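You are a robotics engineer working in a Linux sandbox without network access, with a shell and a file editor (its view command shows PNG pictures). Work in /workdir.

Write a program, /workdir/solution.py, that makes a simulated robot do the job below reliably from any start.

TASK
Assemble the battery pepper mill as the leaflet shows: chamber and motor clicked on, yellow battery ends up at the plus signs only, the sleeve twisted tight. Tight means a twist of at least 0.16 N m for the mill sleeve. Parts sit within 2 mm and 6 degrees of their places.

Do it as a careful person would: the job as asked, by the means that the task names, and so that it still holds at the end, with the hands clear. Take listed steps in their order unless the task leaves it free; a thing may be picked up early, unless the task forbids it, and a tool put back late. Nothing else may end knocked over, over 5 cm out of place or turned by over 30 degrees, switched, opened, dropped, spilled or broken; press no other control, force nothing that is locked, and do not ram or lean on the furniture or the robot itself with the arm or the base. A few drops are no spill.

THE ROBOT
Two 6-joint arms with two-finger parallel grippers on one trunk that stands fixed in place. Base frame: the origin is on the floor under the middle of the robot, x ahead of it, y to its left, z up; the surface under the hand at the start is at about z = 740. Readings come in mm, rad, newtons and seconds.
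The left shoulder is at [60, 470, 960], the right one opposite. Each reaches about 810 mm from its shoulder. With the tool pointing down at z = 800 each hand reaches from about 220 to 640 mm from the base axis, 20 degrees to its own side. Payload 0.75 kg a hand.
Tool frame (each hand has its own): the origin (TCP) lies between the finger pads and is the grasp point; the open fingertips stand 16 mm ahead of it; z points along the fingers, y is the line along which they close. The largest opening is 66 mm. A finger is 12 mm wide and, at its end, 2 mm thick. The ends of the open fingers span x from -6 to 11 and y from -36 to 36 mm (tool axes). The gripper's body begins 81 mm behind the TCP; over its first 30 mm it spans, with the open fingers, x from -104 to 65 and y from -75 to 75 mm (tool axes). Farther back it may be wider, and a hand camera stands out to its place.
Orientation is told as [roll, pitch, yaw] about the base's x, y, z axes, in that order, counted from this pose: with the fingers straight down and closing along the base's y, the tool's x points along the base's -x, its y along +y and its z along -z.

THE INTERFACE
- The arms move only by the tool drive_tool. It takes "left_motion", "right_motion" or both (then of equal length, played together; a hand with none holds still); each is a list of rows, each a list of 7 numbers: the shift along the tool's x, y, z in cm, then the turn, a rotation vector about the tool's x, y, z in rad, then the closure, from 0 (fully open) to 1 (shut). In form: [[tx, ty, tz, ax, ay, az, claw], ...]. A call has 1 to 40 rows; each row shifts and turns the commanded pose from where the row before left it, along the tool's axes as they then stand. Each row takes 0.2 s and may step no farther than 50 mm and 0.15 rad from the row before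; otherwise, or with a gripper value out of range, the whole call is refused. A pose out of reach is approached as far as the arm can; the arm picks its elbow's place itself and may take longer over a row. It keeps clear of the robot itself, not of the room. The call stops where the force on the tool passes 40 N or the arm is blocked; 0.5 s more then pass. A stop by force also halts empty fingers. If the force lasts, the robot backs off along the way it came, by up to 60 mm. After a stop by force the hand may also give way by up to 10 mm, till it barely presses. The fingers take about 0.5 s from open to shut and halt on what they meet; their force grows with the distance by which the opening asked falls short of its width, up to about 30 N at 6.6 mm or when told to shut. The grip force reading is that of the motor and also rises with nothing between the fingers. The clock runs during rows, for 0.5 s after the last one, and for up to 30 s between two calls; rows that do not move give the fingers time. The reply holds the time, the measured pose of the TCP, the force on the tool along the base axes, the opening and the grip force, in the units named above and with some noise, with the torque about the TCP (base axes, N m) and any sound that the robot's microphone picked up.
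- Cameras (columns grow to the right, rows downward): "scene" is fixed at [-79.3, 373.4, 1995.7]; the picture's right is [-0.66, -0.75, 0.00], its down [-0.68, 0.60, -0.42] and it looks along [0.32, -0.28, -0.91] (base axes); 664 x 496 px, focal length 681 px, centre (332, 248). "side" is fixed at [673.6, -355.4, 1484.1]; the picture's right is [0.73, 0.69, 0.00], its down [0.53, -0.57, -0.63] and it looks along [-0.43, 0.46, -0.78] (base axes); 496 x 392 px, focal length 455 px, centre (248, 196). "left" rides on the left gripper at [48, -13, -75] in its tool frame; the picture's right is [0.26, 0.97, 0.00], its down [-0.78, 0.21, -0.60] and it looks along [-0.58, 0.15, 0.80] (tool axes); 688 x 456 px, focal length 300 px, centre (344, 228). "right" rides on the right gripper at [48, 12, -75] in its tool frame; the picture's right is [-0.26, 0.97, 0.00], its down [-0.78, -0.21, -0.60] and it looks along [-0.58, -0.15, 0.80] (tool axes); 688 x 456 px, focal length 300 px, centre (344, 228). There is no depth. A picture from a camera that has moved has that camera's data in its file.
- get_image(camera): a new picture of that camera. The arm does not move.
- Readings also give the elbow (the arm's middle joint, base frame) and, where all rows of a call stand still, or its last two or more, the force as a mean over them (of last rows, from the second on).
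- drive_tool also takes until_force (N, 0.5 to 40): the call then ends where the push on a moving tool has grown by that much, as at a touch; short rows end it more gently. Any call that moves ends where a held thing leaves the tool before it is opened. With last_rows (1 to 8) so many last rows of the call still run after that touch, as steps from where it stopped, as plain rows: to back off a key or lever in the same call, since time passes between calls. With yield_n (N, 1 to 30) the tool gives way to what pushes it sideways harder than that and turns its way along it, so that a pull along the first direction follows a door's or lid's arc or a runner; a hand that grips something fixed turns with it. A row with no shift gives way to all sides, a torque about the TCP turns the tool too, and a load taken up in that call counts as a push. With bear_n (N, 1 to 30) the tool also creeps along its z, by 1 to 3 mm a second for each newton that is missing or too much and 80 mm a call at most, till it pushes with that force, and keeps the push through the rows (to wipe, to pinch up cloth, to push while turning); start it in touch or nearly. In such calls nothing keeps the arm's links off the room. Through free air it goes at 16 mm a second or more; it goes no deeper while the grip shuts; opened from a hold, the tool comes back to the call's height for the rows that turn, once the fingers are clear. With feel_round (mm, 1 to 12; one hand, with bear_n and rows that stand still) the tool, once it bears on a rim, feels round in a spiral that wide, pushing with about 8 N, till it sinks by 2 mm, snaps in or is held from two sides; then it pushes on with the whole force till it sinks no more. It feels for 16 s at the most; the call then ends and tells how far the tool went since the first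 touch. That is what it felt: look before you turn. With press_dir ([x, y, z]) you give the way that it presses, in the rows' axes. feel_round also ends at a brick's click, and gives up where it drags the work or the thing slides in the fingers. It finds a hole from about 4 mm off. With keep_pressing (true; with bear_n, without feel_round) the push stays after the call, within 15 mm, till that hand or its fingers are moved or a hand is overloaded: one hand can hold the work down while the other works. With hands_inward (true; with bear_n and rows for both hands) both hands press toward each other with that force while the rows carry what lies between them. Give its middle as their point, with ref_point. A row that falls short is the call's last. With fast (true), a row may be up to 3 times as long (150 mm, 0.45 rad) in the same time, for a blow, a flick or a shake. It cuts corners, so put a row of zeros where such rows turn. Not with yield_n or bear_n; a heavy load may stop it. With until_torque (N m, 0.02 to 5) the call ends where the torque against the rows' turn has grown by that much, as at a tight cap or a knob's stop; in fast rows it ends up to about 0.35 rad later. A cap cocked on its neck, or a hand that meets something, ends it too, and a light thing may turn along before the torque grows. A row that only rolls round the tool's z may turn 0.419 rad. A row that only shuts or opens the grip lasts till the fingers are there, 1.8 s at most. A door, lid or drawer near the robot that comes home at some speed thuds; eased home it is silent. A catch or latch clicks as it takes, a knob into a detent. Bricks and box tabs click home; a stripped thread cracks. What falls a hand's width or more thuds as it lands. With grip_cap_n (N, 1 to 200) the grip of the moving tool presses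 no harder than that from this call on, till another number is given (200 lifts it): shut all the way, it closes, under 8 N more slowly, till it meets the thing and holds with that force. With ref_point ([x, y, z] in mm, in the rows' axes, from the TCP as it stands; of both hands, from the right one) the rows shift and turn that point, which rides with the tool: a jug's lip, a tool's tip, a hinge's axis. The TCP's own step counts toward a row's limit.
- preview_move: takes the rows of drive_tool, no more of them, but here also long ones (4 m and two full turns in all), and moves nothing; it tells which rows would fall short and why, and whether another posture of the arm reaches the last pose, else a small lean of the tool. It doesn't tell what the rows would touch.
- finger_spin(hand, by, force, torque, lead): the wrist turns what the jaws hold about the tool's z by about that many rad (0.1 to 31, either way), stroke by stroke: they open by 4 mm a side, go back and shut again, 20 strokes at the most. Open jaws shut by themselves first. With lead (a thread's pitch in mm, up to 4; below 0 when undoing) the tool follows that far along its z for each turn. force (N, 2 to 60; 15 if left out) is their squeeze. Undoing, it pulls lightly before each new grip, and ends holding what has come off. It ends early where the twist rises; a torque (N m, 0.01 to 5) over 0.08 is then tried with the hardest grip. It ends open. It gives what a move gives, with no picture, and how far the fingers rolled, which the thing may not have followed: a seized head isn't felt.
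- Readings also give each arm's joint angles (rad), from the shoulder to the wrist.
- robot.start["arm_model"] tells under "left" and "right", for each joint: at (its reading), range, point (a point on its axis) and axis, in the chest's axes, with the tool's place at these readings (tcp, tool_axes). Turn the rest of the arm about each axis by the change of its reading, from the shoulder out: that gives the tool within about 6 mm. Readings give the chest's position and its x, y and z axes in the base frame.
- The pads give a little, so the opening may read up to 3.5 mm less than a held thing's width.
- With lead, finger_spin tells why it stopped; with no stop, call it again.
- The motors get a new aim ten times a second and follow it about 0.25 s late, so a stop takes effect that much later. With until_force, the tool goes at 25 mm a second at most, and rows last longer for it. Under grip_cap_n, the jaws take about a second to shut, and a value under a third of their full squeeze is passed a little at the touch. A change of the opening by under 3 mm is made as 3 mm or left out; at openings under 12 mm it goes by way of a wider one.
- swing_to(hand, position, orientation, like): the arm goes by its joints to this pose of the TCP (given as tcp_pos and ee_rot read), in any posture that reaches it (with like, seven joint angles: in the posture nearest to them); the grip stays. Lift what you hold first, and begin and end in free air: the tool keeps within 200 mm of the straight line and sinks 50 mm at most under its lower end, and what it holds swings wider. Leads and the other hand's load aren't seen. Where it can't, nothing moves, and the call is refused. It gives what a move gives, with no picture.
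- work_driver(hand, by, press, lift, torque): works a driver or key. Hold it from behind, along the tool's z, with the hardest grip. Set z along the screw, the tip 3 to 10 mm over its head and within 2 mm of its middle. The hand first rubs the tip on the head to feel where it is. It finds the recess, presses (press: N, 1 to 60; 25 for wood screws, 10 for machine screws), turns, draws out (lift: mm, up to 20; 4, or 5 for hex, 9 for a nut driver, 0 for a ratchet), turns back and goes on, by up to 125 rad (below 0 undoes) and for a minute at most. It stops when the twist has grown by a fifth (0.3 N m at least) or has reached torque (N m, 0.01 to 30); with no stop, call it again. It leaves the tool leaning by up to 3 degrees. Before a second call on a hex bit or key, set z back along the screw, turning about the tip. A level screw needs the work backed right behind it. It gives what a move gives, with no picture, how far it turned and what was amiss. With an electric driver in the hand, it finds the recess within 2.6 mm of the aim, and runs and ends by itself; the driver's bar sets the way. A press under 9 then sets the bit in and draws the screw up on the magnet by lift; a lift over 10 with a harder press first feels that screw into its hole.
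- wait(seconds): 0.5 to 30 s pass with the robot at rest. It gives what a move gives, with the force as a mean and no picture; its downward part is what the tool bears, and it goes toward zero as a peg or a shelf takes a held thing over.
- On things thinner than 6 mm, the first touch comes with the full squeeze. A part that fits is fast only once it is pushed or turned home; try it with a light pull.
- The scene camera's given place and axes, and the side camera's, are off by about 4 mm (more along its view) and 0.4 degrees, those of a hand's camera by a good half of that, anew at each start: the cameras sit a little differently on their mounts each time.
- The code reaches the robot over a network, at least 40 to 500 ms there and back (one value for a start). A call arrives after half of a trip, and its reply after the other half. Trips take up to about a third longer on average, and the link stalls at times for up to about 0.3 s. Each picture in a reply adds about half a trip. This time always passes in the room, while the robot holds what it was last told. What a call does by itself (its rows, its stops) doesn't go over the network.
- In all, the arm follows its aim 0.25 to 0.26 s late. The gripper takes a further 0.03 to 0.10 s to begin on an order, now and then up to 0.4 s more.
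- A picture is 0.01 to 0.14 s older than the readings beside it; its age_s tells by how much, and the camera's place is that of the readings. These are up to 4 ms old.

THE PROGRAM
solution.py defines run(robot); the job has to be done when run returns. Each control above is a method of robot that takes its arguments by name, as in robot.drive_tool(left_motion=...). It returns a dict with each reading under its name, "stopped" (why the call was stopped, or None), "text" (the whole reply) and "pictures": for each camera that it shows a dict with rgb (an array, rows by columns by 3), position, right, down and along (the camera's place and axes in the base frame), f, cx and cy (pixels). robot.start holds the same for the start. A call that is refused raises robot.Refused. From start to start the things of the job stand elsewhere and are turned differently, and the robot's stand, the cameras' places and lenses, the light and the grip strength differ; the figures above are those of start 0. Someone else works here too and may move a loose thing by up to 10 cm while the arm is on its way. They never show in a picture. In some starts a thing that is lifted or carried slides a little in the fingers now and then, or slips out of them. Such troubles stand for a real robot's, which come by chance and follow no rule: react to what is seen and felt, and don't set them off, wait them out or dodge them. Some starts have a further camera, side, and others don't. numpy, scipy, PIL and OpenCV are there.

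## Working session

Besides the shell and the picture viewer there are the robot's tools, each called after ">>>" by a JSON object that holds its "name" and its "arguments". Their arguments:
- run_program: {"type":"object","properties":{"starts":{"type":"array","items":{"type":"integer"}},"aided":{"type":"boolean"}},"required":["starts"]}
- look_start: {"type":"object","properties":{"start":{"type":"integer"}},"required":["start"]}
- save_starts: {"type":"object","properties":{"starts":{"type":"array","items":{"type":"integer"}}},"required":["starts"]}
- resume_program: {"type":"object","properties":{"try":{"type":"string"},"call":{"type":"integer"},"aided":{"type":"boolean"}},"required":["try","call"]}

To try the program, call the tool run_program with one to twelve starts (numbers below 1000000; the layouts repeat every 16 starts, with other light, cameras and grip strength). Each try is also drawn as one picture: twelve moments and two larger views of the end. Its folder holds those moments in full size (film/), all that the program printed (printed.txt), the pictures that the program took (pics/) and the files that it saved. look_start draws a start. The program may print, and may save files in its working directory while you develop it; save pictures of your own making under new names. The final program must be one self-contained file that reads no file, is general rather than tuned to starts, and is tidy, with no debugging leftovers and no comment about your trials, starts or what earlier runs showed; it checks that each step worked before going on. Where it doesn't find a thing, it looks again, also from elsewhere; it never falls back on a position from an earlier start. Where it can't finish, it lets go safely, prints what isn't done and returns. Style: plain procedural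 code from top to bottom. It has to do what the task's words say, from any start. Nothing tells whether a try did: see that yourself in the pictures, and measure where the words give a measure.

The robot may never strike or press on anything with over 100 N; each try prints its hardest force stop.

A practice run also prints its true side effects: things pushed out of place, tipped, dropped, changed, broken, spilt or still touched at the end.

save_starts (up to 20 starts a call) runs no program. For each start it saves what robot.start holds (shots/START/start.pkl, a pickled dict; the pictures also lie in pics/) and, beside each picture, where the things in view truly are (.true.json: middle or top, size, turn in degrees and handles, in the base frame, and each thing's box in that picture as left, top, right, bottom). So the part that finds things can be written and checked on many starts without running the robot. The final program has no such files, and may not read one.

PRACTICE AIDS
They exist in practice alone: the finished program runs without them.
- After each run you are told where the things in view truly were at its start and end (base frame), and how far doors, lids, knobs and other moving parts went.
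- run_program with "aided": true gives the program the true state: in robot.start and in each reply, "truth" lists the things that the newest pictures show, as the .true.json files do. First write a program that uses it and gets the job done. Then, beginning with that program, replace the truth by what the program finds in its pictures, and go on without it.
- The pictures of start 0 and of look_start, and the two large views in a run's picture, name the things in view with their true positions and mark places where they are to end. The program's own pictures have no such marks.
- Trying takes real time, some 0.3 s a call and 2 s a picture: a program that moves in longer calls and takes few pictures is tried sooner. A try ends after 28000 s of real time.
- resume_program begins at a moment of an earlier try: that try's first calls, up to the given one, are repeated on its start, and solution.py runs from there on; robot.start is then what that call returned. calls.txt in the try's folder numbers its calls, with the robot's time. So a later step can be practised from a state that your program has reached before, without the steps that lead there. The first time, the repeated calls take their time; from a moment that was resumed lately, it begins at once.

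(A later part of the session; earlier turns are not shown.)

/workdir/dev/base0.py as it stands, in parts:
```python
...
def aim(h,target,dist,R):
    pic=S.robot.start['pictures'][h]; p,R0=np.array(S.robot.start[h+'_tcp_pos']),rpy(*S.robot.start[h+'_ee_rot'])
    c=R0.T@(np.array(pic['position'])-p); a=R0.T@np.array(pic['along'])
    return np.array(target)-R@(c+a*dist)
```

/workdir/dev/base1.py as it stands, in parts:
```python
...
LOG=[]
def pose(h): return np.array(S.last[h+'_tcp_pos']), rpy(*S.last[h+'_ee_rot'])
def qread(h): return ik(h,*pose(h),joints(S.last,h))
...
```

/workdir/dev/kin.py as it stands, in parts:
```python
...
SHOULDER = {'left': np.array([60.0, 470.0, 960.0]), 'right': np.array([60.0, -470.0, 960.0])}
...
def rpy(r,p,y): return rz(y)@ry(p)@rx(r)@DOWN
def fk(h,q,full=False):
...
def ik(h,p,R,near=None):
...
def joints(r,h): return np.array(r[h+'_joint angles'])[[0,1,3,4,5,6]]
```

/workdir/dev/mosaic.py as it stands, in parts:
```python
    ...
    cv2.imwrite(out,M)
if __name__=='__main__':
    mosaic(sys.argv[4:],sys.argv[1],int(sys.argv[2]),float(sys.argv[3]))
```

```bash
cd /workdir; cat > dev/sfm.py <<'E'
import sys,pickle,cv2,itertools; sys.path.insert(0,'dev')
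from kin import *
from scipy.optimize import least_squares
from scipy.sparse import lil_matrix
np.set_printoptions(precision=2,suppress=True,linewidth=200)
run,h=sys.argv[1],sys.argv[2]
L=pickle.load(open(f'runs/{run}/log.pkl','rb'))
P=[]
for i,r in enumerate(L):
    if r.get('cam')==h:
        prev=[x for x in L[:i] if x.get('hand')==h]
        P.append(dict(r['pic'],q=joints(prev[-1],h),qprev=joints(prev[-2],h),last=prev[-1],truth=r['truth']))
G=np.array([cv2.cvtColor(p['rgb'],cv2.COLOR_RGB2GRAY) for p in P])
mask=(np.percentile(G,85,axis=0)>60).astype(np.uint8); mask=cv2.erode(mask,np.ones((13,13),np.uint8))
sift=cv2.SIFT_create(contrastThreshold=0.015)
F=[sift.detectAndCompute(g,mask) for g in G]
K=np.array([[P[0]['f'],0,P[0]['cx']-0.5],[0,P[0]['f'],P[0]['cy']-0.5],[0,0,1]])
C=[np.array(p['position']) for p in P]; Rs=[Rot.from_matrix(np.array([p['right'],p['down'],p['along']]).T).as_matrix() for p in P]
bf=cv2.BFMatcher(); par={}
def find(a):
    while par.setdefault(a,a)!=a: a=par[a]
    return a
for i,j in itertools.combinations(range(len(P)),2):
    if F[i][1] is None or F[j][1] is None or len(F[j][0])<3: continue
    m=[a for a,b in bf.knnMatch(F[i][1],F[j][1],k=2) if a.distance<0.72*b.distance]
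    if len(m)<15: continue
    x=np.array([F[i][0][a.queryIdx].pt for a in m]); y=np.array([F[j][0][a.trainIdx].pt for a in m])
    E,inl=cv2.findEssentialMat(x,y,K,cv2.RANSAC,0.999,0.7)
    if E is None or inl.sum()<14: continue
    for a,k in zip(m,inl.ravel()):
        if k: par[find((i,a.queryIdx))]=find((j,a.trainIdx))
T={}
for a in list(par): T.setdefault(find(a),[]).append(a)
Ki=np.linalg.inv(K); X=[]; obs=[]
for t in T.values():
    if len(t)<3 or len({a[0] for a in t})<len(t): continue
    A=np.zeros((3,3)); b=np.zeros(3); ds=[]
    for i,k in t:
        d=Rs[i]@Ki@np.r_[F[i][0][k].pt,1]; d/=np.linalg.norm(d); M=np.eye(3)-np.outer(d,d); A+=M; b+=M@C[i]; ds.append(d)
    if np.linalg.eigvalsh(A)[0]<0.02: continue
    x=np.linalg.solve(A,b)
    ang=[np.arccos(np.clip(d@(x-C[i])/np.linalg.norm(x-C[i]),-1,1)) for d,(i,k) in zip(ds,t)]
    if max(ang)>0.12: continue
    for i,k in t: obs.append((i,len(X),*F[i][0][k].pt))
    X.append(x)
X=np.array(X); obs=np.array(obs); print(len(X),len(obs))
ci=obs[:,0].astype(int); pi=obs[:,1].astype(int); uv=obs[:,2:]
n=len(P); C0=np.array(C); R0=np.array(Rs); C=C0.copy(); R=R0.copy(); f=K[0,0]
import scipy.sparse as sp, scipy.sparse.linalg as spl
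for it in range(40):
    Y=np.einsum('nji,nj->ni',R[ci],X[pi]-C[ci]); r=Y[:,:2]/Y[:,2:]*f+K[:2,2]-uv
    e=np.linalg.norm(r,axis=1); sc=max(0.5,20*0.7**it); w=1/np.sqrt(1+(e/sc)**2)/0.4
    D=np.zeros((len(Y),2,3)); D[:,0,0]=D[:,1,1]=f/Y[:,2]; D[:,:,2]=-f*Y[:,:2]/Y[:,2:]**2
    JX=D@R[ci].transpose(0,2,1); v=X[pi]-C[ci]; JW=np.cross(JX,v[:,None,:])
    Jb=np.concatenate([-JX,JW,JX],2)*w[:,None,None]
    cols=np.concatenate([ci[:,None]*6+np.arange(6),6*n+pi[:,None]*3+np.arange(3)],1)
    J=sp.csr_matrix((Jb.ravel(),(np.repeat(np.arange(2*len(Y)),9),np.repeat(cols,2,0).ravel())),shape=(2*len(Y),6*n+3*len(X)))
    pw=np.r_[np.tile([1/10]*3+[1/0.2]*3,n),np.zeros(3*len(X))]**2
    pr=np.r_[np.c_[C-C0,Rot.from_matrix(R@R0.transpose(0,2,1)).as_rotvec()].ravel(),np.zeros(3*len(X))]
    d=-spl.spsolve((J.T@J+sp.diags(pw+1e-5)).tocsc(),J.T@(r*w[:,None]).ravel()+pw*pr)
    dc=d[:6*n].reshape(n,6); C=C+dc[:,:3]; R=Rot.from_rotvec(dc[:,3:]).as_matrix()@R; X=X+d[6*n:].reshape(-1,3)
print('median err',np.median(e))
for i in range(n):
    print(i,(ci==i).sum(),'%.2f'%np.median(e[ci==i]) if (ci==i).any() else '',P[i]['q'],C[i]-C0[i],np.degrees(Rot.from_matrix(R[i]@R0[i].T).as_rotvec()))
for p in P: p.pop('rgb')
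pickle.dump(dict(P=P,C=C,R=R,C0=C0,R0=R0,X=X,ci=ci,pi=pi,uv=uv,e=e,K=K),open(f'dev/sfm_{run}_{h}.pkl','wb'))
E
python3 dev/sfm.py 004_start0 left; for a in "004_start6 left" "004_start0 right" "004_start6 right"; do python3 dev/sfm.py $a | head -2; done
```

```text
593 2937
median err 0.2369788905049273
0 59 0.20 [0.75 0.56 1.22 0.21 1.06 1.36] [-0.37 -1.8   0.7 ] [0.19 0.17 1.4 ]
1 61 0.36 [ 0.73 -0.4   2.43  0.62  0.47  1.77] [1.76 0.74 0.14] [-0.17  1.19  1.04]
2 91 0.31 [ 1.01  0.22  1.84 -0.24  0.77 -0.87] [-4.66 -0.62 -1.55] [0.05 0.22 1.79]
3 52 0.20 [ 0.95  0.52  1.26 -0.21  1.07  1.97] [ 1.53 -0.86  0.29] [ 0.06 -0.23  1.92]
4 115 0.33 [ 0.64 -0.23  2.48  1.86  0.6   0.39] [ 1.54 -0.64  1.27] [-0.97  1.11  0.33]
5 1 0.00 [0.8  0.3  1.76 0.23 0.75 1.95] [-0.14  0.12  0.01] [0.72 0.73 1.25]
6 167 0.23 [ 1.27 -0.42  2.6  -1.53  0.84 -0.3 ] [-1.66  1.49 -2.43] [-1.35 -0.28  1.27]
7 148 0.19 [ 0.77 -0.37  2.59  2.12  0.42  0.09] [1.98 0.12 1.41] [-1.2   0.93  0.36]
8 127 0.24 [ 0.81 -0.07  2.    0.16  0.88  0.82] [-0.02 -2.79  0.64] [-0.03  0.37  1.6 ]
9 122 0.24 [ 1.03  0.37  1.99 -2.16  0.98 -0.01] [-0.43  0.6  -1.52] [-1.86 -0.59  0.52]
10 46 0.22 [0.81 0.24 1.81 0.02 1.13 1.18] [ 2.95 -1.37  0.27] [ 0.42 -0.16  1.83]
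11 33 0.30 [ 1.25  0.53  1.22 -0.75  1.16 -2.51] [-1.73  2.82 -1.82] [-0.46 -0.53  2.03]
12 146 0.29 [ 0.35 -0.28  2.57  1.92  0.61  0.43] [3.05 1.17 2.37] [-1.47  0.87  0.35]
13 62 0.20 [ 0.61 -0.07  2.14  0.03  1.08 -0.14] [-0.22 -2.45  1.44] [0.14 0.24 1.74]
14 116 0.18 [ 0.84  0.03  2.33  0.88 -0.52  1.77] [2.08 2.5  0.87] [-1.5   0.77  0.44]
15 80 0.18 [0.82 0.52 1.19 0.02 1.45 0.7 ] [-0.5  -2.81  0.96] [ 0.32 -0.12  1.67]
16 74 0.16 [0.92 0.36 1.69 0.04 0.76 0.66] [ 0.17 -3.63  0.45] [0.1  0.27 1.72]
17 137 0.22 [ 1.26  0.08  2.38 -2.05  1.12 -1.31] [0.61 3.83 1.6 ] [-1.88 -0.62  0.64]
18 27 0.66 [ 0.72  0.41  1.25  0.01  1.49 -1.87] [-9.59  0.76  5.15] [ 0.81 -0.24  2.01]
19 59 0.22 [0.59 0.33 2.27 2.61 1.03 1.02] [ 0.65 -1.2   0.23] [-1.34  0.81 -0.01]
20 62 0.31 [ 0.94  0.36  1.54 -0.02  0.89 -0.93] [-4.6  -1.83 -0.32] [0.14 0.6  1.58]
21 105 0.26 [ 1.07  0.28  1.89 -1.61  0.67 -0.89] [-1.02  2.48 -1.62] [-1.38 -0.32  1.36]
22 84 0.32 [ 1.23 -0.12  2.07 -0.73  0.71 -2.59] [-0.45  4.31 -1.46] [-0.49 -0.02  1.81]
23 120 0.25 [ 0.34 -0.29  2.75  2.07  0.69  0.04] [4.08 1.62 2.65] [-1.54  0.78  0.44]
24 142 0.27 [0.39 0.14 2.04 1.58 0.81 0.36] [ 2.72 -0.47  2.94] [-0.95  1.18  0.26]
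25 61 0.20 [0.84 0.14 1.92 0.02 1.13 0.51] [-1.14 -2.82 -1.41] [ 0.41 -0.42  1.73]
26 141 0.22 [ 1.38  0.2   2.32 -1.9   1.27 -1.38] [0.09 4.15 1.11] [-1.89 -0.87  0.61]
27 159 0.26 [ 1.33 -0.06  2.67 -2.1   1.2   0.28] [-0.12  0.72 -2.66] [-1.78 -0.41  0.42]
28 0  [0.76 0.26 1.74 0.02 1.16 2.45] [0. 0. 0.] [0. 0. 0.]
29 111 0.24 [ 0.73 -0.15  2.37  0.29  0.63  0.37] [ 0.9  -2.37  1.02] [-0.09  0.58  1.54]
30 5 0.11 [ 1.04  0.77  0.81  0.02  1.57 -1.57] [ 3.06 -3.19 -5.86] [0.98 2.08 1.19]
31 64 0.27 [ 0.35 -0.12  2.15  0.71  0.55  1.78] [1.2  1.33 0.9 ] [-0.78  0.96  1.  ]
32 26 0.24 [1.15 0.77 0.61 0.02 1.77 2.05] [-1.24 -0.82 -3.29] [ 0.77 -0.76  1.8 ]
33 46 0.16 [0.92 0.77 0.95 0.14 1.1  0.46] [-1.41 -4.31  0.22] [0.21 0.26 1.58]
34 53 0.24 [ 1.05  0.13  1.87 -0.73  0.64 -2.57] [ 0.69  4.34 -0.7 ] [-0.58  0.01  1.8 ]
35 35 1.14 [ 0.96 -0.03  2.07  0.53  0.44  2.09] [ 0.25  0.88 -1.97] [0.1  0.92 1.09]
553 2434
median err 0.21972722106857862
68 260
median err 0.11741240400968529
358 1549
median err 0.20813424642133357
```

```bash
cd /workdir; cat > dev/fitcal.py <<'E'
import sys,pickle; sys.path.insert(0,'dev')
from kin import *
import scipy.sparse as sp, scipy.sparse.linalg as spl
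np.set_printoptions(precision=2,suppress=True,linewidth=200)
def gravity(h,q):
    p,R,ax,pts=fk(h,q,True)
    ms=[(0.8,(pts[1]+pts[2])/2,2),(0.32,pts[2]*2/3+pts[3]/3,3),(0.41,pts[2]/6+pts[3]*5/6,4),(0.9,p-R[:,2]*115,6)]
    t=np.zeros(6)
    for m,c,k in ms: t[:k]+=(np.cross(c-pts[:k],[0,0,-9.81e-3*m])*ax[:k]).sum(1)
    return t
def model(h,p,th,names):
    T=dict(zip(names,th)); g=lambda k:T.get(k,0.0)
    q=p['qq']; tg=p['g']
    dq=np.array([g(f'o{j}')+g(f'g{j}')*tg[j]+g(f'b{j}')*p['dir'][j]+g(f's{j}')*(q[j]-p['qm'][j])+g(f'c{j}')*np.cos(q[j])+g(f'd{j}')*np.sin(q[j])+g(f'n{j}')*np.tanh(tg[j]/0.1) for j in range(6)])
    pos,R=fk(h,q+np.radians(dq))
    B=Rot.from_rotvec(np.radians([g('bx'),g('by'),0])).as_matrix(); pos=SHOULDER[h]+B@(pos-SHOULDER[h]); R=B@R
    return pos+R@(p['c']+[g('mx'),g('my'),g('mz')]), R@Rot.from_rotvec(np.radians([g('rx'),g('ry'),g('rz')])).as_matrix()@p['Rc']
def fit(D,h,names,verbose=True):
    P=D['P']; good=D['e']<1.0; ci,pi,uv=D['ci'][good],D['pi'][good],D['uv'][good]; X=D['X'].copy(); K=D['K']; f=K[0,0]
    for p,c0,r0 in zip(P,D['C0'],D['R0']):
        pos,R=np.array(p['last'][h+'_tcp_pos']),rpy(*p['last'][h+'_ee_rot'])
        p['c']=R.T@(c0-pos); p['Rc']=R.T@r0
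    c=np.median([p['c'] for p in P],0); Rc=Rot.from_matrix([p['Rc'] for p in P]).mean().as_matrix()
    for p,c0,r0 in zip(P,D['C0'],D['R0']):
        R=r0@Rc.T; p['qq']=ik(h,c0-R@c,R,p['q']); p['c']=c; p['Rc']=Rc
        if p['qq'] is None: p['qq']=p['q']
        p['g']=gravity(h,p['qq']); p['dir']=np.sign(p['q']-p['qprev']); p['qm']=np.array([.8,.2,1.8,0,1,0])
    th=np.zeros(len(names)); m=len(th)
    sig=np.array([{'o':3,'m':2,'r':0.25}.get(n[0],1.5) for n in names])
    for it in range(14):
        CR=[model(h,p,th,names) for p in P]; C=np.array([a for a,b in CR]); R=np.array([b for a,b in CR])
        G=np.zeros((len(P),6,m))
        for k in range(m):
            t=th.copy(); t[k]+=1e-3; CR=[model(h,p,t,names) for p in P]
            G[:,:3,k]=(np.array([a for a,b in CR])-C)/1e-3; G[:,3:,k]=Rot.from_matrix(np.array([b for a,b in CR])@R.transpose(0,2,1)).as_rotvec()/1e-3
        Y=np.einsum('nji,nj->ni',R[ci],X[pi]-C[ci]); r=Y[:,:2]/Y[:,2:]*f+K[:2,2]-uv
        e=np.linalg.norm(r,axis=1); sc=max(1,20*0.6**it); w=1/np.sqrt(1+(e/sc)**2)/2
        Dm=np.zeros((len(Y),2,3)); Dm[:,0,0]=Dm[:,1,1]=f/Y[:,2]; Dm[:,:,2]=-f*Y[:,:2]/Y[:,2:]**2
        JX=Dm@R[ci].transpose(0,2,1); v=X[pi]-C[ci]; JW=np.cross(JX,v[:,None,:])
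        Jb=np.concatenate([np.concatenate([-JX,JW],2)@G[ci],JX],2)*w[:,None,None]
        cols=np.concatenate([np.tile(np.arange(m),(len(Y),1)),m+pi[:,None]*3+np.arange(3)],1)
        J=sp.csr_matrix((Jb.ravel(),(np.repeat(np.arange(2*len(Y)),m+3),np.repeat(cols,2,0).ravel())),shape=(2*len(Y),m+3*len(X)))
        pw=np.r_[1/sig**2,np.zeros(3*len(X))]
        d=-spl.spsolve((J.T@J+sp.diags(pw+1e-6)).tocsc(),J.T@(r*w[:,None]).ravel()+pw*np.r_[th,np.zeros(3*len(X))])
        th+=d[:m]; X+=d[m:].reshape(-1,3)
    print('med %.2f p90 %.2f'%(np.median(e),np.percentile(e,90)),' '.join(f'{n}={t:.2f}' for n,t in zip(names,th)))
    return th,C,R,X
if __name__=='__main__':
  O=[f'o{j}' for j in range(6)]; M=['mx','my','mz','rx','ry','rz']; Gv=['g1','g2','g3','g4']; B=[f'b{j}' for j in range(6)]
  for run,h in (('004_start0','left'),('004_start6','left'),('004_start6','right')):
    D=pickle.load(open(f'dev/sfm_{run}_{h}.pkl','rb')); print(run,h)
    for names in (O+M,O+M+Gv,O+M+Gv+B,O+M+Gv+['n3','n4'],O+M+Gv+[f's{j}' for j in range(6)],O+M+Gv+B+['n3','n4','bx','by']): fit(D,h,names)
E
python3 dev/fitcal.py
```

```text
004_start0 left
med 0.27 p90 0.62 o0=-0.00 o1=0.42 o2=-0.20 o3=0.22 o4=0.69 o5=1.98 mx=-2.11 my=-1.44 mz=1.17 rx=0.16 ry=-0.12 rz=0.01
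med 0.26 p90 0.61 o0=-0.00 o1=0.60 o2=-0.34 o3=0.22 o4=0.68 o5=1.97 mx=-2.10 my=-1.40 mz=1.18 rx=0.17 ry=-0.11 rz=0.01 g1=-0.01 g2=0.02 g3=0.09 g4=0.01
med 0.25 p90 0.60 o0=-0.00 o1=0.64 o2=-0.34 o3=0.22 o4=0.68 o5=1.96 mx=-2.23 my=-1.29 mz=1.22 rx=0.19 ry=-0.09 rz=0.01 g1=-0.01 g2=0.02 g3=0.10 g4=0.02 b0=-0.01 b1=0.00 b2=-0.00 b3=0.01 b4=-0.00 b5=-0.03
med 0.26 p90 0.61 o0=-0.00 o1=0.59 o2=-0.32 o3=0.22 o4=0.68 o5=1.97 mx=-2.07 my=-1.40 mz=1.10 rx=0.17 ry=-0.11 rz=0.01 g1=-0.01 g2=0.01 g3=0.11 g4=-0.06 n3=-0.02 n4=0.03
med 0.26 p90 0.61 o0=-0.00 o1=0.46 o2=-0.29 o3=0.22 o4=0.73 o5=1.96 mx=-2.00 my=-1.34 mz=0.93 rx=0.18 ry=-0.12 rz=0.01 g1=0.01 g2=-0.00 g3=0.05 g4=0.01 s0=0.02 s1=-0.06 s2=0.04 s3=0.00 s4=0.05 s5=-0.01
med 0.25 p90 0.59 o0=-0.00 o1=0.62 o2=-0.31 o3=0.22 o4=0.68 o5=1.96 mx=-2.19 my=-1.30 mz=1.11 rx=0.18 ry=-0.10 rz=0.01 g1=-0.01 g2=0.01 g3=0.13 g4=-0.05 b0=-0.00 b1=0.00 b2=-0.00 b3=0.01 b4=0.00 b5=-0.03 n3=-0.02 n4=0.02 bx=-0.00 by=0.00
004_start6 left
med 0.33 p90 0.91 o0=0.00 o1=-0.44 o2=0.27 o3=-1.52 o4=0.03 o5=0.02 mx=-0.83 my=0.22 mz=0.81 rx=0.16 ry=0.13 rz=-0.00
med 0.32 p90 0.88 o0=0.00 o1=-0.35 o2=0.21 o3=-1.50 o4=0.06 o5=0.01 mx=-0.73 my=0.24 mz=0.41 rx=0.16 ry=0.13 rz=-0.00 g1=-0.01 g2=-0.01 g3=-0.14 g4=-0.08
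med 0.34 p90 0.83 o0=0.00 o1=-0.43 o2=0.14 o3=-1.50 o4=0.05 o5=0.01 mx=-0.70 my=0.26 mz=0.57 rx=0.16 ry=0.11 rz=-0.00 g1=-0.01 g2=0.00 g3=-0.20 g4=-0.09 b0=-0.02 b1=0.01 b2=0.02 b3=-0.01 b4=0.02 b5=0.01
med 0.32 p90 0.90 o0=0.00 o1=-0.30 o2=0.24 o3=-1.50 o4=0.06 o5=0.02 mx=-0.73 my=0.23 mz=0.42 rx=0.16 ry=0.13 rz=-0.00 g1=-0.01 g2=-0.02 g3=0.01 g4=-0.13 n3=-0.04 n4=0.03
med 0.32 p90 0.86 o0=0.00 o1=-0.39 o2=0.10 o3=-1.52 o4=0.09 o5=0.00 mx=-0.67 my=0.24 mz=0.39 rx=0.17 ry=0.13 rz=-0.00 g1=-0.00 g2=-0.00 g3=-0.14 g4=-0.05 s0=0.02 s1=0.01 s2=0.07 s3=-0.02 s4=0.05 s5=0.03
med 0.34 p90 0.83 o0=0.00 o1=-0.40 o2=0.17 o3=-1.50 o4=0.06 o5=0.01 mx=-0.70 my=0.24 mz=0.56 rx=0.16 ry=0.11 rz=-0.00 g1=-0.01 g2=-0.01 g3=-0.09 g4=-0.11 b0=-0.02 b1=0.01 b2=0.02 b3=-0.00 b4=0.02 b5=0.01 n3=-0.03 n4=0.01 bx=-0.00 by=-0.00
004_start6 right
med 0.28 p90 0.67 o0=-0.00 o1=0.13 o2=0.02 o3=1.19 o4=-2.18 o5=5.98 mx=0.95 my=1.68 mz=-1.75 rx=0.07 ry=0.05 rz=0.02
med 0.28 p90 0.66 o0=-0.00 o1=0.20 o2=-0.01 o3=1.20 o4=-2.18 o5=5.98 mx=0.96 my=1.64 mz=-1.68 rx=0.06 ry=0.06 rz=0.02 g1=-0.01 g2=-0.00 g3=0.06 g4=0.02
med 0.28 p90 0.65 o0=-0.00 o1=0.18 o2=0.00 o3=1.20 o4=-2.18 o5=5.96 mx=0.95 my=1.61 mz=-1.72 rx=0.06 ry=0.06 rz=0.02 g1=-0.01 g2=0.00 g3=0.08 g4=0.03 b0=-0.00 b1=0.01 b2=0.00 b3=0.01 b4=0.00 b5=0.00
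med 0.27 p90 0.66 o0=-0.00 o1=0.27 o2=-0.05 o3=1.20 o4=-2.18 o5=5.98 mx=0.96 my=1.68 mz=-1.65 rx=0.07 ry=0.06 rz=0.02 g1=-0.01 g2=-0.00 g3=0.24 g4=0.01 n3=-0.04 n4=0.01
med 0.25 p90 0.59 o0=0.00 o1=0.03 o2=0.01 o3=1.18 o4=-2.19 o5=5.98 mx=1.15 my=1.52 mz=-1.48 rx=0.03 ry=0.04 rz=0.03 g1=0.05 g2=-0.05 g3=0.07 g4=0.06 s0=0.01 s1=-0.34 s2=0.03 s3=0.01 s4=-0.03 s5=0.01
med 0.27 p90 0.65 o0=-0.00 o1=0.27 o2=-0.05 o3=1.20 o4=-2.18 o5=5.96 mx=0.97 my=1.67 mz=-1.70 rx=0.07 ry=0.06 rz=0.02 g1=-0.01 g2=0.00 g3=0.35 g4=0.03 b0=-0.00 b1=0.01 b2=-0.00 b3=0.02 b4=0.00 b5=0.00 n3=-0.07 n4=0.00 bx=0.00 by=-0.00
```

```bash
cd /workdir
python3 - <<'E'
import sys,pickle; sys.path.insert(0,'dev')
from kin import *
np.set_printoptions(precision=4,suppress=True,linewidth=200)
for run in ('004_start0','004_start6'):
  L=pickle.load(open(f'runs/{run}/log.pkl','rb'))
  for h in ('left','right'):
    cs=[];Rs=[]
    for r in L:
        if r.get('cam')==h:
            p=r['pic']; l=r['last']; R=rpy(*l[h+'_ee_rot']); cs.append(R.T@(p['position']-np.array(l[h+'_tcp_pos']))); Rs.append(R.T@np.array([p['right'],p['down'],p['along']]).T)
    M=Rot.from_matrix(Rs); print(run,h,np.median(cs,0),np.std(cs,0),M.mean().as_matrix().T.ravel(),(M*M.mean().inv()).as_rotvec().std(0))
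E
```

```text
004_start0 left [ 47.1563 -13.1666 -74.2355] [0.6333 0.6841 0.3021] [ 0.2555  0.9668 -0.0001 -0.7759  0.205  -0.5966 -0.5768  0.1525  0.8025] [0.0012 0.0008 0.0011]
004_start0 right [ 46.8846  13.0496 -75.1178] [0.7955 0.7911 0.9726] [-0.2557  0.9668  0.0001 -0.7759 -0.2051 -0.5966 -0.5767 -0.1526  0.8026] [0.0009 0.0009 0.0011]
004_start6 left [ 48.1216 -12.5764 -74.3483] [0.8806 0.8539 0.4294] [ 0.2554  0.9668  0.0003 -0.7761  0.2052 -0.5964 -0.5766  0.152   0.8027] [0.0018 0.0012 0.0016]
004_start6 right [ 47.1763  12.7661 -73.9836] [0.7098 0.6744 0.3772] [-0.2558  0.9667 -0.0002 -0.7758 -0.2054 -0.5967 -0.5768 -0.1525  0.8025] [0.0019 0.0014 0.0015]
```

>>> {"name": "save_starts", "arguments": {"starts": [16,17,18,19,20,21,22,23,1000,1001,5002,70003,123460,999999]}}

```text
shots/16: start.pkl, pics/000_scene.true.json, pics/000_right.true.json, pics/000_left.true.json, pics/000_side.true.json
shots/17: start.pkl, pics/000_scene.true.json, pics/000_right.true.json, pics/000_left.true.json, pics/000_side.true.json
shots/18: start.pkl, pics/000_scene.true.json, pics/000_right.true.json, pics/000_left.true.json, pics/000_side.true.json
shots/19: start.pkl, pics/000_scene.true.json, pics/000_right.true.json, pics/000_left.true.json, pics/000_side.true.json
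shots/20: start.pkl, pics/000_scene.true.json, pics/000_right.true.json, pics/000_left.true.json, pics/000_side.true.json
shots/21: start.pkl, pics/000_scene.true.json, pics/000_right.true.json, pics/000_left.true.json, pics/000_side.true.json
shots/22: start.pkl, pics/000_scene.true.json, pics/000_right.true.json, pics/000_left.true.json, pics/000_side.true.json
shots/23: start.pkl, pics/000_scene.true.json, pics/000_right.true.json, pics/000_left.true.json, pics/000_side.true.json
shots/1000: start.pkl, pics/000_scene.true.json, pics/000_right.true.json, pics/000_left.true.json, pics/000_side.true.json
shots/1001: start.pkl, pics/000_scene.true.json, pics/000_right.true.json, pics/000_left.true.json, pics/000_side.true.json
shots/5002: start.pkl, pics/000_scene.true.json, pics/000_right.true.json, pics/000_left.true.json, pics/000_side.true.json
shots/70003: start.pkl, pics/000_scene.true.json, pics/000_right.true.json, pics/000_left.true.json, pics/000_side.true.json
shots/123460: start.pkl, pics/000_scene.true.json, pics/000_right.true.json, pics/000_left.true.json, pics/000_side.true.json
shots/999999: start.pkl, pics/000_scene.true.json, pics/000_right.true.json, pics/000_left.true.json, pics/000_side.true.json
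```

```bash
cd /workdir; python3 - <<'E'
import json,glob,pickle,os,numpy as np
for s in [0,16,1,17,2,18,3,19,70003,4,20,123460,8,1000,9,1001,10,5002,15,999999]:
    T={}
    for f in glob.glob(f'shots/{s}/pics/*.true.json'):
        for t in json.load(open(f))['things']:
            T[(t['name'],tuple(t['centre']))]=t
    d=pickle.load(open(f'shots/{s}/start.pkl','rb'))
    print(s,s%16,[(k[0],v['f'],v['rgb'].shape[:2],int(v['rgb'].mean())) for k,v in d['pictures'].items() if k in('left','right','side')],d['left_tcp_pos'],d['right_tcp_pos'],'; '.join(f"{t['name'].split()[-1]} {[int(c) for c in t['centre']]} t{t['tilt']}" for k,t in sorted(T.items()) if any(w in t['name'] for w in ['foot','ring','motor'])))
E
```

```text
0 0 [('r', 299.5, (456, 688), 99), ('l', 299.5, (456, 688), 105), ('s', 454.8, (392, 496), 94)] [369.3, 196.7, 1012.5] [286.3, -47.3, 1055.8] ring [425, 332, 758] t0; foot [371, 133, 760] t0; unit [269, 162, 764] t92
16 0 [('r', 299.5, (456, 688), 90), ('l', 299.5, (456, 688), 84), ('s', 461.7, (392, 496), 75)] [433.7, 255.4, 1008.9] [345.4, -76.8, 1016.8] ring [425, 332, 758] t0; foot [371, 132, 760] t0; unit [269, 161, 764] t92
1 1 [('r', 299.5, (456, 688), 95), ('l', 299.5, (456, 688), 89), ('s', 480.7, (392, 496), 89)] [396.9, 251.4, 1047.8] [287.6, -36.2, 1057.9] ring [582, 99, 748] t0; foot [472, 134, 760] t0; unit [507, 246, 764] t92
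17 1 [('r', 299.5, (456, 688), 113), ('l', 299.5, (456, 688), 65), ('s', 538.5, (392, 496), 93)] [462.1, 360.1, 1000.4] [346.9, -68.9, 1012.4] ring [582, 99, 748] t0; foot [472, 134, 760] t0; unit [507, 246, 764] t92
2 2 [('r', 299.5, (456, 688), 121), ('l', 299.5, (456, 688), 107), ('s', 538.5, (392, 496), 100)] [371.4, 192.3, 1011.8] [326.9, -134.9, 1014.5] ring [448, 393, 748] t0; foot [396, 43, 760] t0; unit [349, 230, 774] t92
18 2 [('r', 299.5, (456, 688), 93), ('l', 299.5, (456, 688), 90), ('s', 538.5, (392, 496), 102)] [304.7, 181.5, 1079.9] [277.4, -82.8, 1085.8] ring [448, 393, 748] t0; foot [396, 43, 760] t0; unit [349, 230, 774] t92
3 3 [('r', 299.5, (456, 688), 94), ('l', 299.5, (456, 688), 89), ('s', 448.9, (392, 496), 99)] [445.0, 398.7, 1024.7] [350.2, -52.1, 1024.2] ring [584, 92, 748] t0; foot [474, 198, 760] t0; unit [602, 432, 764] t92
19 3 [('r', 299.5, (456, 688), 110), ('l', 299.5, (456, 688), 102), ('s', 538.5, (392, 496), 100)] [387.2, 325.4, 1084.9] [353.5, 9.4, 960.1] ring [584, 92, 748] t0; foot [474, 198, 760] t0; unit [602, 432, 764] t92
70003 3 [('r', 299.5, (456, 688), 109), ('l', 299.5, (456, 688), 94), ('s', 399.5, (392, 496), 93)] [376.2, 393.2, 1008.9] [289.5, -17.1, 1040.6] ring [584, 92, 748] t0; foot [474, 198, 760] t0; unit [602, 432, 764] t92
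4 4 [('r', 299.5, (456, 688), 92), ('l', 299.5, (456, 688), 86), ('s', 510.7, (392, 496), 82)] [351.9, 226.7, 1085.3] [350.7, -45.1, 994.7] ring [548, 344, 758] t0; foot [507, 113, 760] t0; unit [358, 396, 770] t98
20 4 [('r', 299.5, (456, 688), 102), ('l', 299.5, (456, 688), 95), ('s', 538.5, (392, 496), 98)] [475.7, 346.7, 996.0] [283.7, -59.1, 1045.7] ring [548, 344, 758] t0; foot [507, 113, 760] t0; unit [358, 396, 770] t98
123460 4 [('r', 299.5, (456, 688), 88), ('l', 299.5, (456, 688), 88), ('s', 509.4, (392, 496), 84)] [365.6, 204.2, 1031.8] [278.9, -78.8, 1068.9] ring [548, 344, 758] t0; foot [507, 113, 760] t0; unit [358, 396, 770] t98
8 8 [('r', 299.5, (456, 688), 115), ('l', 299.5, (456, 688), 112), ('s', 538.5, (392, 496), 108)] [444.9, 333.1, 996.7] [345.4, -76.0, 1029.1] ring [403, 252, 758] t0; foot [409, 75, 760] t0; unit [510, 329, 770] t98
1000 8 [('r', 299.5, (456, 688), 109), ('l', 299.5, (456, 688), 106), ('s', 430.3, (392, 496), 104)] [383.5, 298.7, 1089.4] [346.9, -70.5, 997.9] ring [403, 251, 758] t0; foot [409, 75, 760] t0; unit [510, 328, 770] t98
9 9 [('r', 299.5, (456, 688), 93), ('l', 299.5, (456, 688), 92), ('s', 538.5, (392, 496), 86)] [327.8, 135.0, 1041.8] [266.5, -114.4, 1080.7] ring [331, 75, 748] t0; foot [503, 20, 760] t0; unit [324, 216, 770] t98
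1001 9 [('r', 299.5, (456, 688), 116), ('l', 299.5, (456, 688), 95), ('s', 477.1, (392, 496), 104)] [265.2, 118.0, 1082.9] [354.4, -222.2, 1076.9] ring [331, 75, 748] t0; foot [503, 20, 760] t0; unit [324, 216, 770] t98
10 10 [('r', 299.5, (456, 688), 116), ('l', 299.5, (456, 688), 106), ('s', 468.9, (392, 496), 115)] [286.3, 338.3, 1050.3] [353.7, -12.7, 961.1] ring [292, 149, 748] t0; foot [380, 166, 760] t0; unit [366, 434, 772] t90
5002 10 [('r', 299.5, (456, 688), 124), ('l', 299.5, (456, 688), 103), ('s', 465.0, (392, 496), 103)] [402.4, 425.4, 1002.5] [353.9, -1.5, 961.2] ring [292, 149, 748] t0; foot [380, 166, 760] t0; unit [366, 433, 772] t90
15 15 [('r', 299.5, (456, 688), 102), ('l', 299.5, (456, 688), 89), ('s', 525.9, (392, 496), 89)] [352.7, 224.8, 989.1] [348.0, -61.7, 961.8] ring [350, 362, 753] t31; foot [491, 138, 760] t0; unit [332, 237, 764] t92
999999 15 [('r', 299.5, (456, 688), 110), ('l', 299.5, (456, 688), 108), ('s', 538.5, (392, 496), 94)] [384.6, 226.8, 1013.5] [408.4, -88.2, 961.5] ring [350, 362, 753] t31; foot [491, 138, 760] t0; unit [332, 237, 764] t92
```

```bash
cd /workdir; python3 - <<'E'
import sys,pickle,glob; sys.path.insert(0,'dev')
from kin import *
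np.set_printoptions(precision=3,suppress=True,linewidth=200)
for h in ('left','right'):
    cs=[];Rs=[];dq=[]
    for f in sorted(glob.glob('shots/*/start.pkl')):
        l=pickle.load(open(f,'rb')); p=l['pictures'][h]; R=rpy(*l[h+'_ee_rot']); cs.append(R.T@(p['position']-np.array(l[h+'_tcp_pos']))); Rs.append(R.T@np.array([p['right'],p['down'],p['along']]).T)
        dq.append(ik(h,np.array(l[h+'_tcp_pos']),R,joints(l,h))-joints(l,h))
    M=Rot.from_matrix(Rs); print(h,np.mean(cs,0),np.std(cs,0),M.mean().as_matrix().T.ravel().round(4).tolist(),(M*M.mean().inv()).as_rotvec().std(0)*1000,np.std(dq,0)*1000); print(np.array(cs)[:8].T)
L=pickle.load(open(f'runs/004_start0/log.pkl','rb'))
for r in L:
    if r.get('cam')=='left':
        h='left';p=r['pic']; l=r['last']; R=rpy(*l[h+'_ee_rot']); print((np.array(p['position'])-np.array(l[h+'_tcp_pos'])-R@[47.5,-12.6,-74.5]).round(1),end=' ')
E
```

```text
left [ 47.64  -12.481 -74.563] [0.602 0.889 0.145] [0.256, 0.9667, 0.0002, -0.7756, 0.2055, -0.5968, -0.577, 0.1526, 0.8024] [0.849 1.007 0.947] [0.664 0.861 0.841 0.806 1.029 0.831]
[[ 46.872  47.774  47.094  47.948  47.273  47.572  48.199  46.825]
 [-12.829 -11.971 -13.721 -11.523 -11.28  -13.731 -11.624 -12.576]
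 [-74.6   -74.718 -74.542 -74.43  -74.593 -74.39  -74.672 -74.864]]
right [ 47.903  12.682 -74.44 ] [0.989 0.71  0.168] [-0.2561, 0.9666, -0.0002, -0.7756, -0.2057, -0.5967, -0.5769, -0.1527, 0.8024] [1.043 1.238 0.923] [0.716 0.883 1.182 0.954 1.301 0.801]
[[ 47.977  48.722  46.394  48.994  49.245  46.378  48.584  47.442]
 [ 13.899  12.905  13.148  12.455  12.602  12.898  12.174  13.704]
 [-74.409 -74.621 -74.668 -74.287 -74.463 -74.01  -74.574 -74.234]]
[1.1 0.2 0. ] [1.5 0.2 0. ] [ 1.2 -0.   0.2] [1.2 0.  0.1] [ 1.1  0.7 -0.3] [ 1.3 -0.4 -0.1] [ 0.8  0.1 -0.1] [ 0.9  0.3 -0.2] [ 1.2 -0.2  0.1] [ 0.8  0.4 -0.4] [ 1.1 -0.3  0. ] [ 1.1 -0.2 -0.4] [ 1.1  0.3 -0.3] [0.9 0.1 0.1] [ 0.7 -0.  -0.2] [ 1.  -0.1 -0. ] [ 0.9 -0.1 -0.2] [ 0.4  0.1 -0.3] [ 1.4  0.1 -0.1] [ 0.8  0.7 -0.7] [ 1.1  0.4 -0. ] [ 1.   0.2 -0.2] [ 0.8  0.1 -0.1] [ 1.1  0.5 -0.2] [ 0.9 -0.1 -0. ] [ 1.2  0.  -0. ] [ 0.7  0.1 -0.4] [ 0.6  0.1 -0.5] [ 1.2 -0.4 -0.1] [ 0.8  0.1 -0.3] [ 1.3  0.3 -0.2] [1.4 0.5 0. ] [ 1.3 -0.3 -0.1] [ 0.8  0.3 -0.1] [ 1.1 -0.1  0.1] [1.2 0.2 0.1] 
```

```bash
cd /workdir; python3 - <<'E'
import sys,pickle,glob; sys.path.insert(0,'dev')
from kin import *
np.set_printoptions(precision=2,suppress=True,linewidth=200)
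for run in ('004_start0','004_start6'):
  L=pickle.load(open(f'runs/{run}/log.pkl','rb'))
  for h in ('left','right'):
    A=[];b=[];c=[];e=[]
    for r in L:
        if r.get('cam')==h:
            p=r['pic']; l=r['last']; pq,R=fk(h,joints(l,h)); A.append(np.c_[R,np.eye(3)]); b.append(p['position']-pq); c.append(l[h+'_tcp_pos']-pq); e.append(Rot.from_matrix(R.T@rpy(*l[h+'_ee_rot'])).as_rotvec())
    A=np.vstack(A); b=np.concatenate(b); x=np.linalg.lstsq(A,b)[0]; print(run,h,x,(A@x-b).std(),np.mean(c,0),np.std(c,0),np.mean(e,0)*1000,np.std(e,0)*1000)
E
```

```text
004_start0 left [ 47.64 -12.67 -75.16   1.33  -0.13  -0.61] 0.31506380646530846 [ 0.05 -0.03  0.02] [0.28 0.27 0.43] [-0.31 -0.66 -0.53] [1.28 0.99 1.03]
004_start0 right [ 47.75  12.69 -74.99   0.02   1.42  -0.82] 0.34434543537979284 [ 0.02  0.04 -0.08] [0.26 0.4  0.43] [ 0.02 -0.78  0.52] [1.2  0.94 0.94]
004_start6 left [ 47.65 -12.76 -75.08  -0.13  -1.26  -0.41] 0.3706825057953458 [0.11 0.01 0.04] [0.32 0.22 0.38] [ 0.12 -0.7  -0.81] [1.11 1.09 1.21]
004_start6 right [ 47.54  12.71 -74.98   1.35  -0.18  -0.68] 0.2719240560178111 [ 0.09  0.01 -0.01] [0.29 0.24 0.29] [ 0.16 -0.84  1.26] [1.13 0.9  0.98]
```

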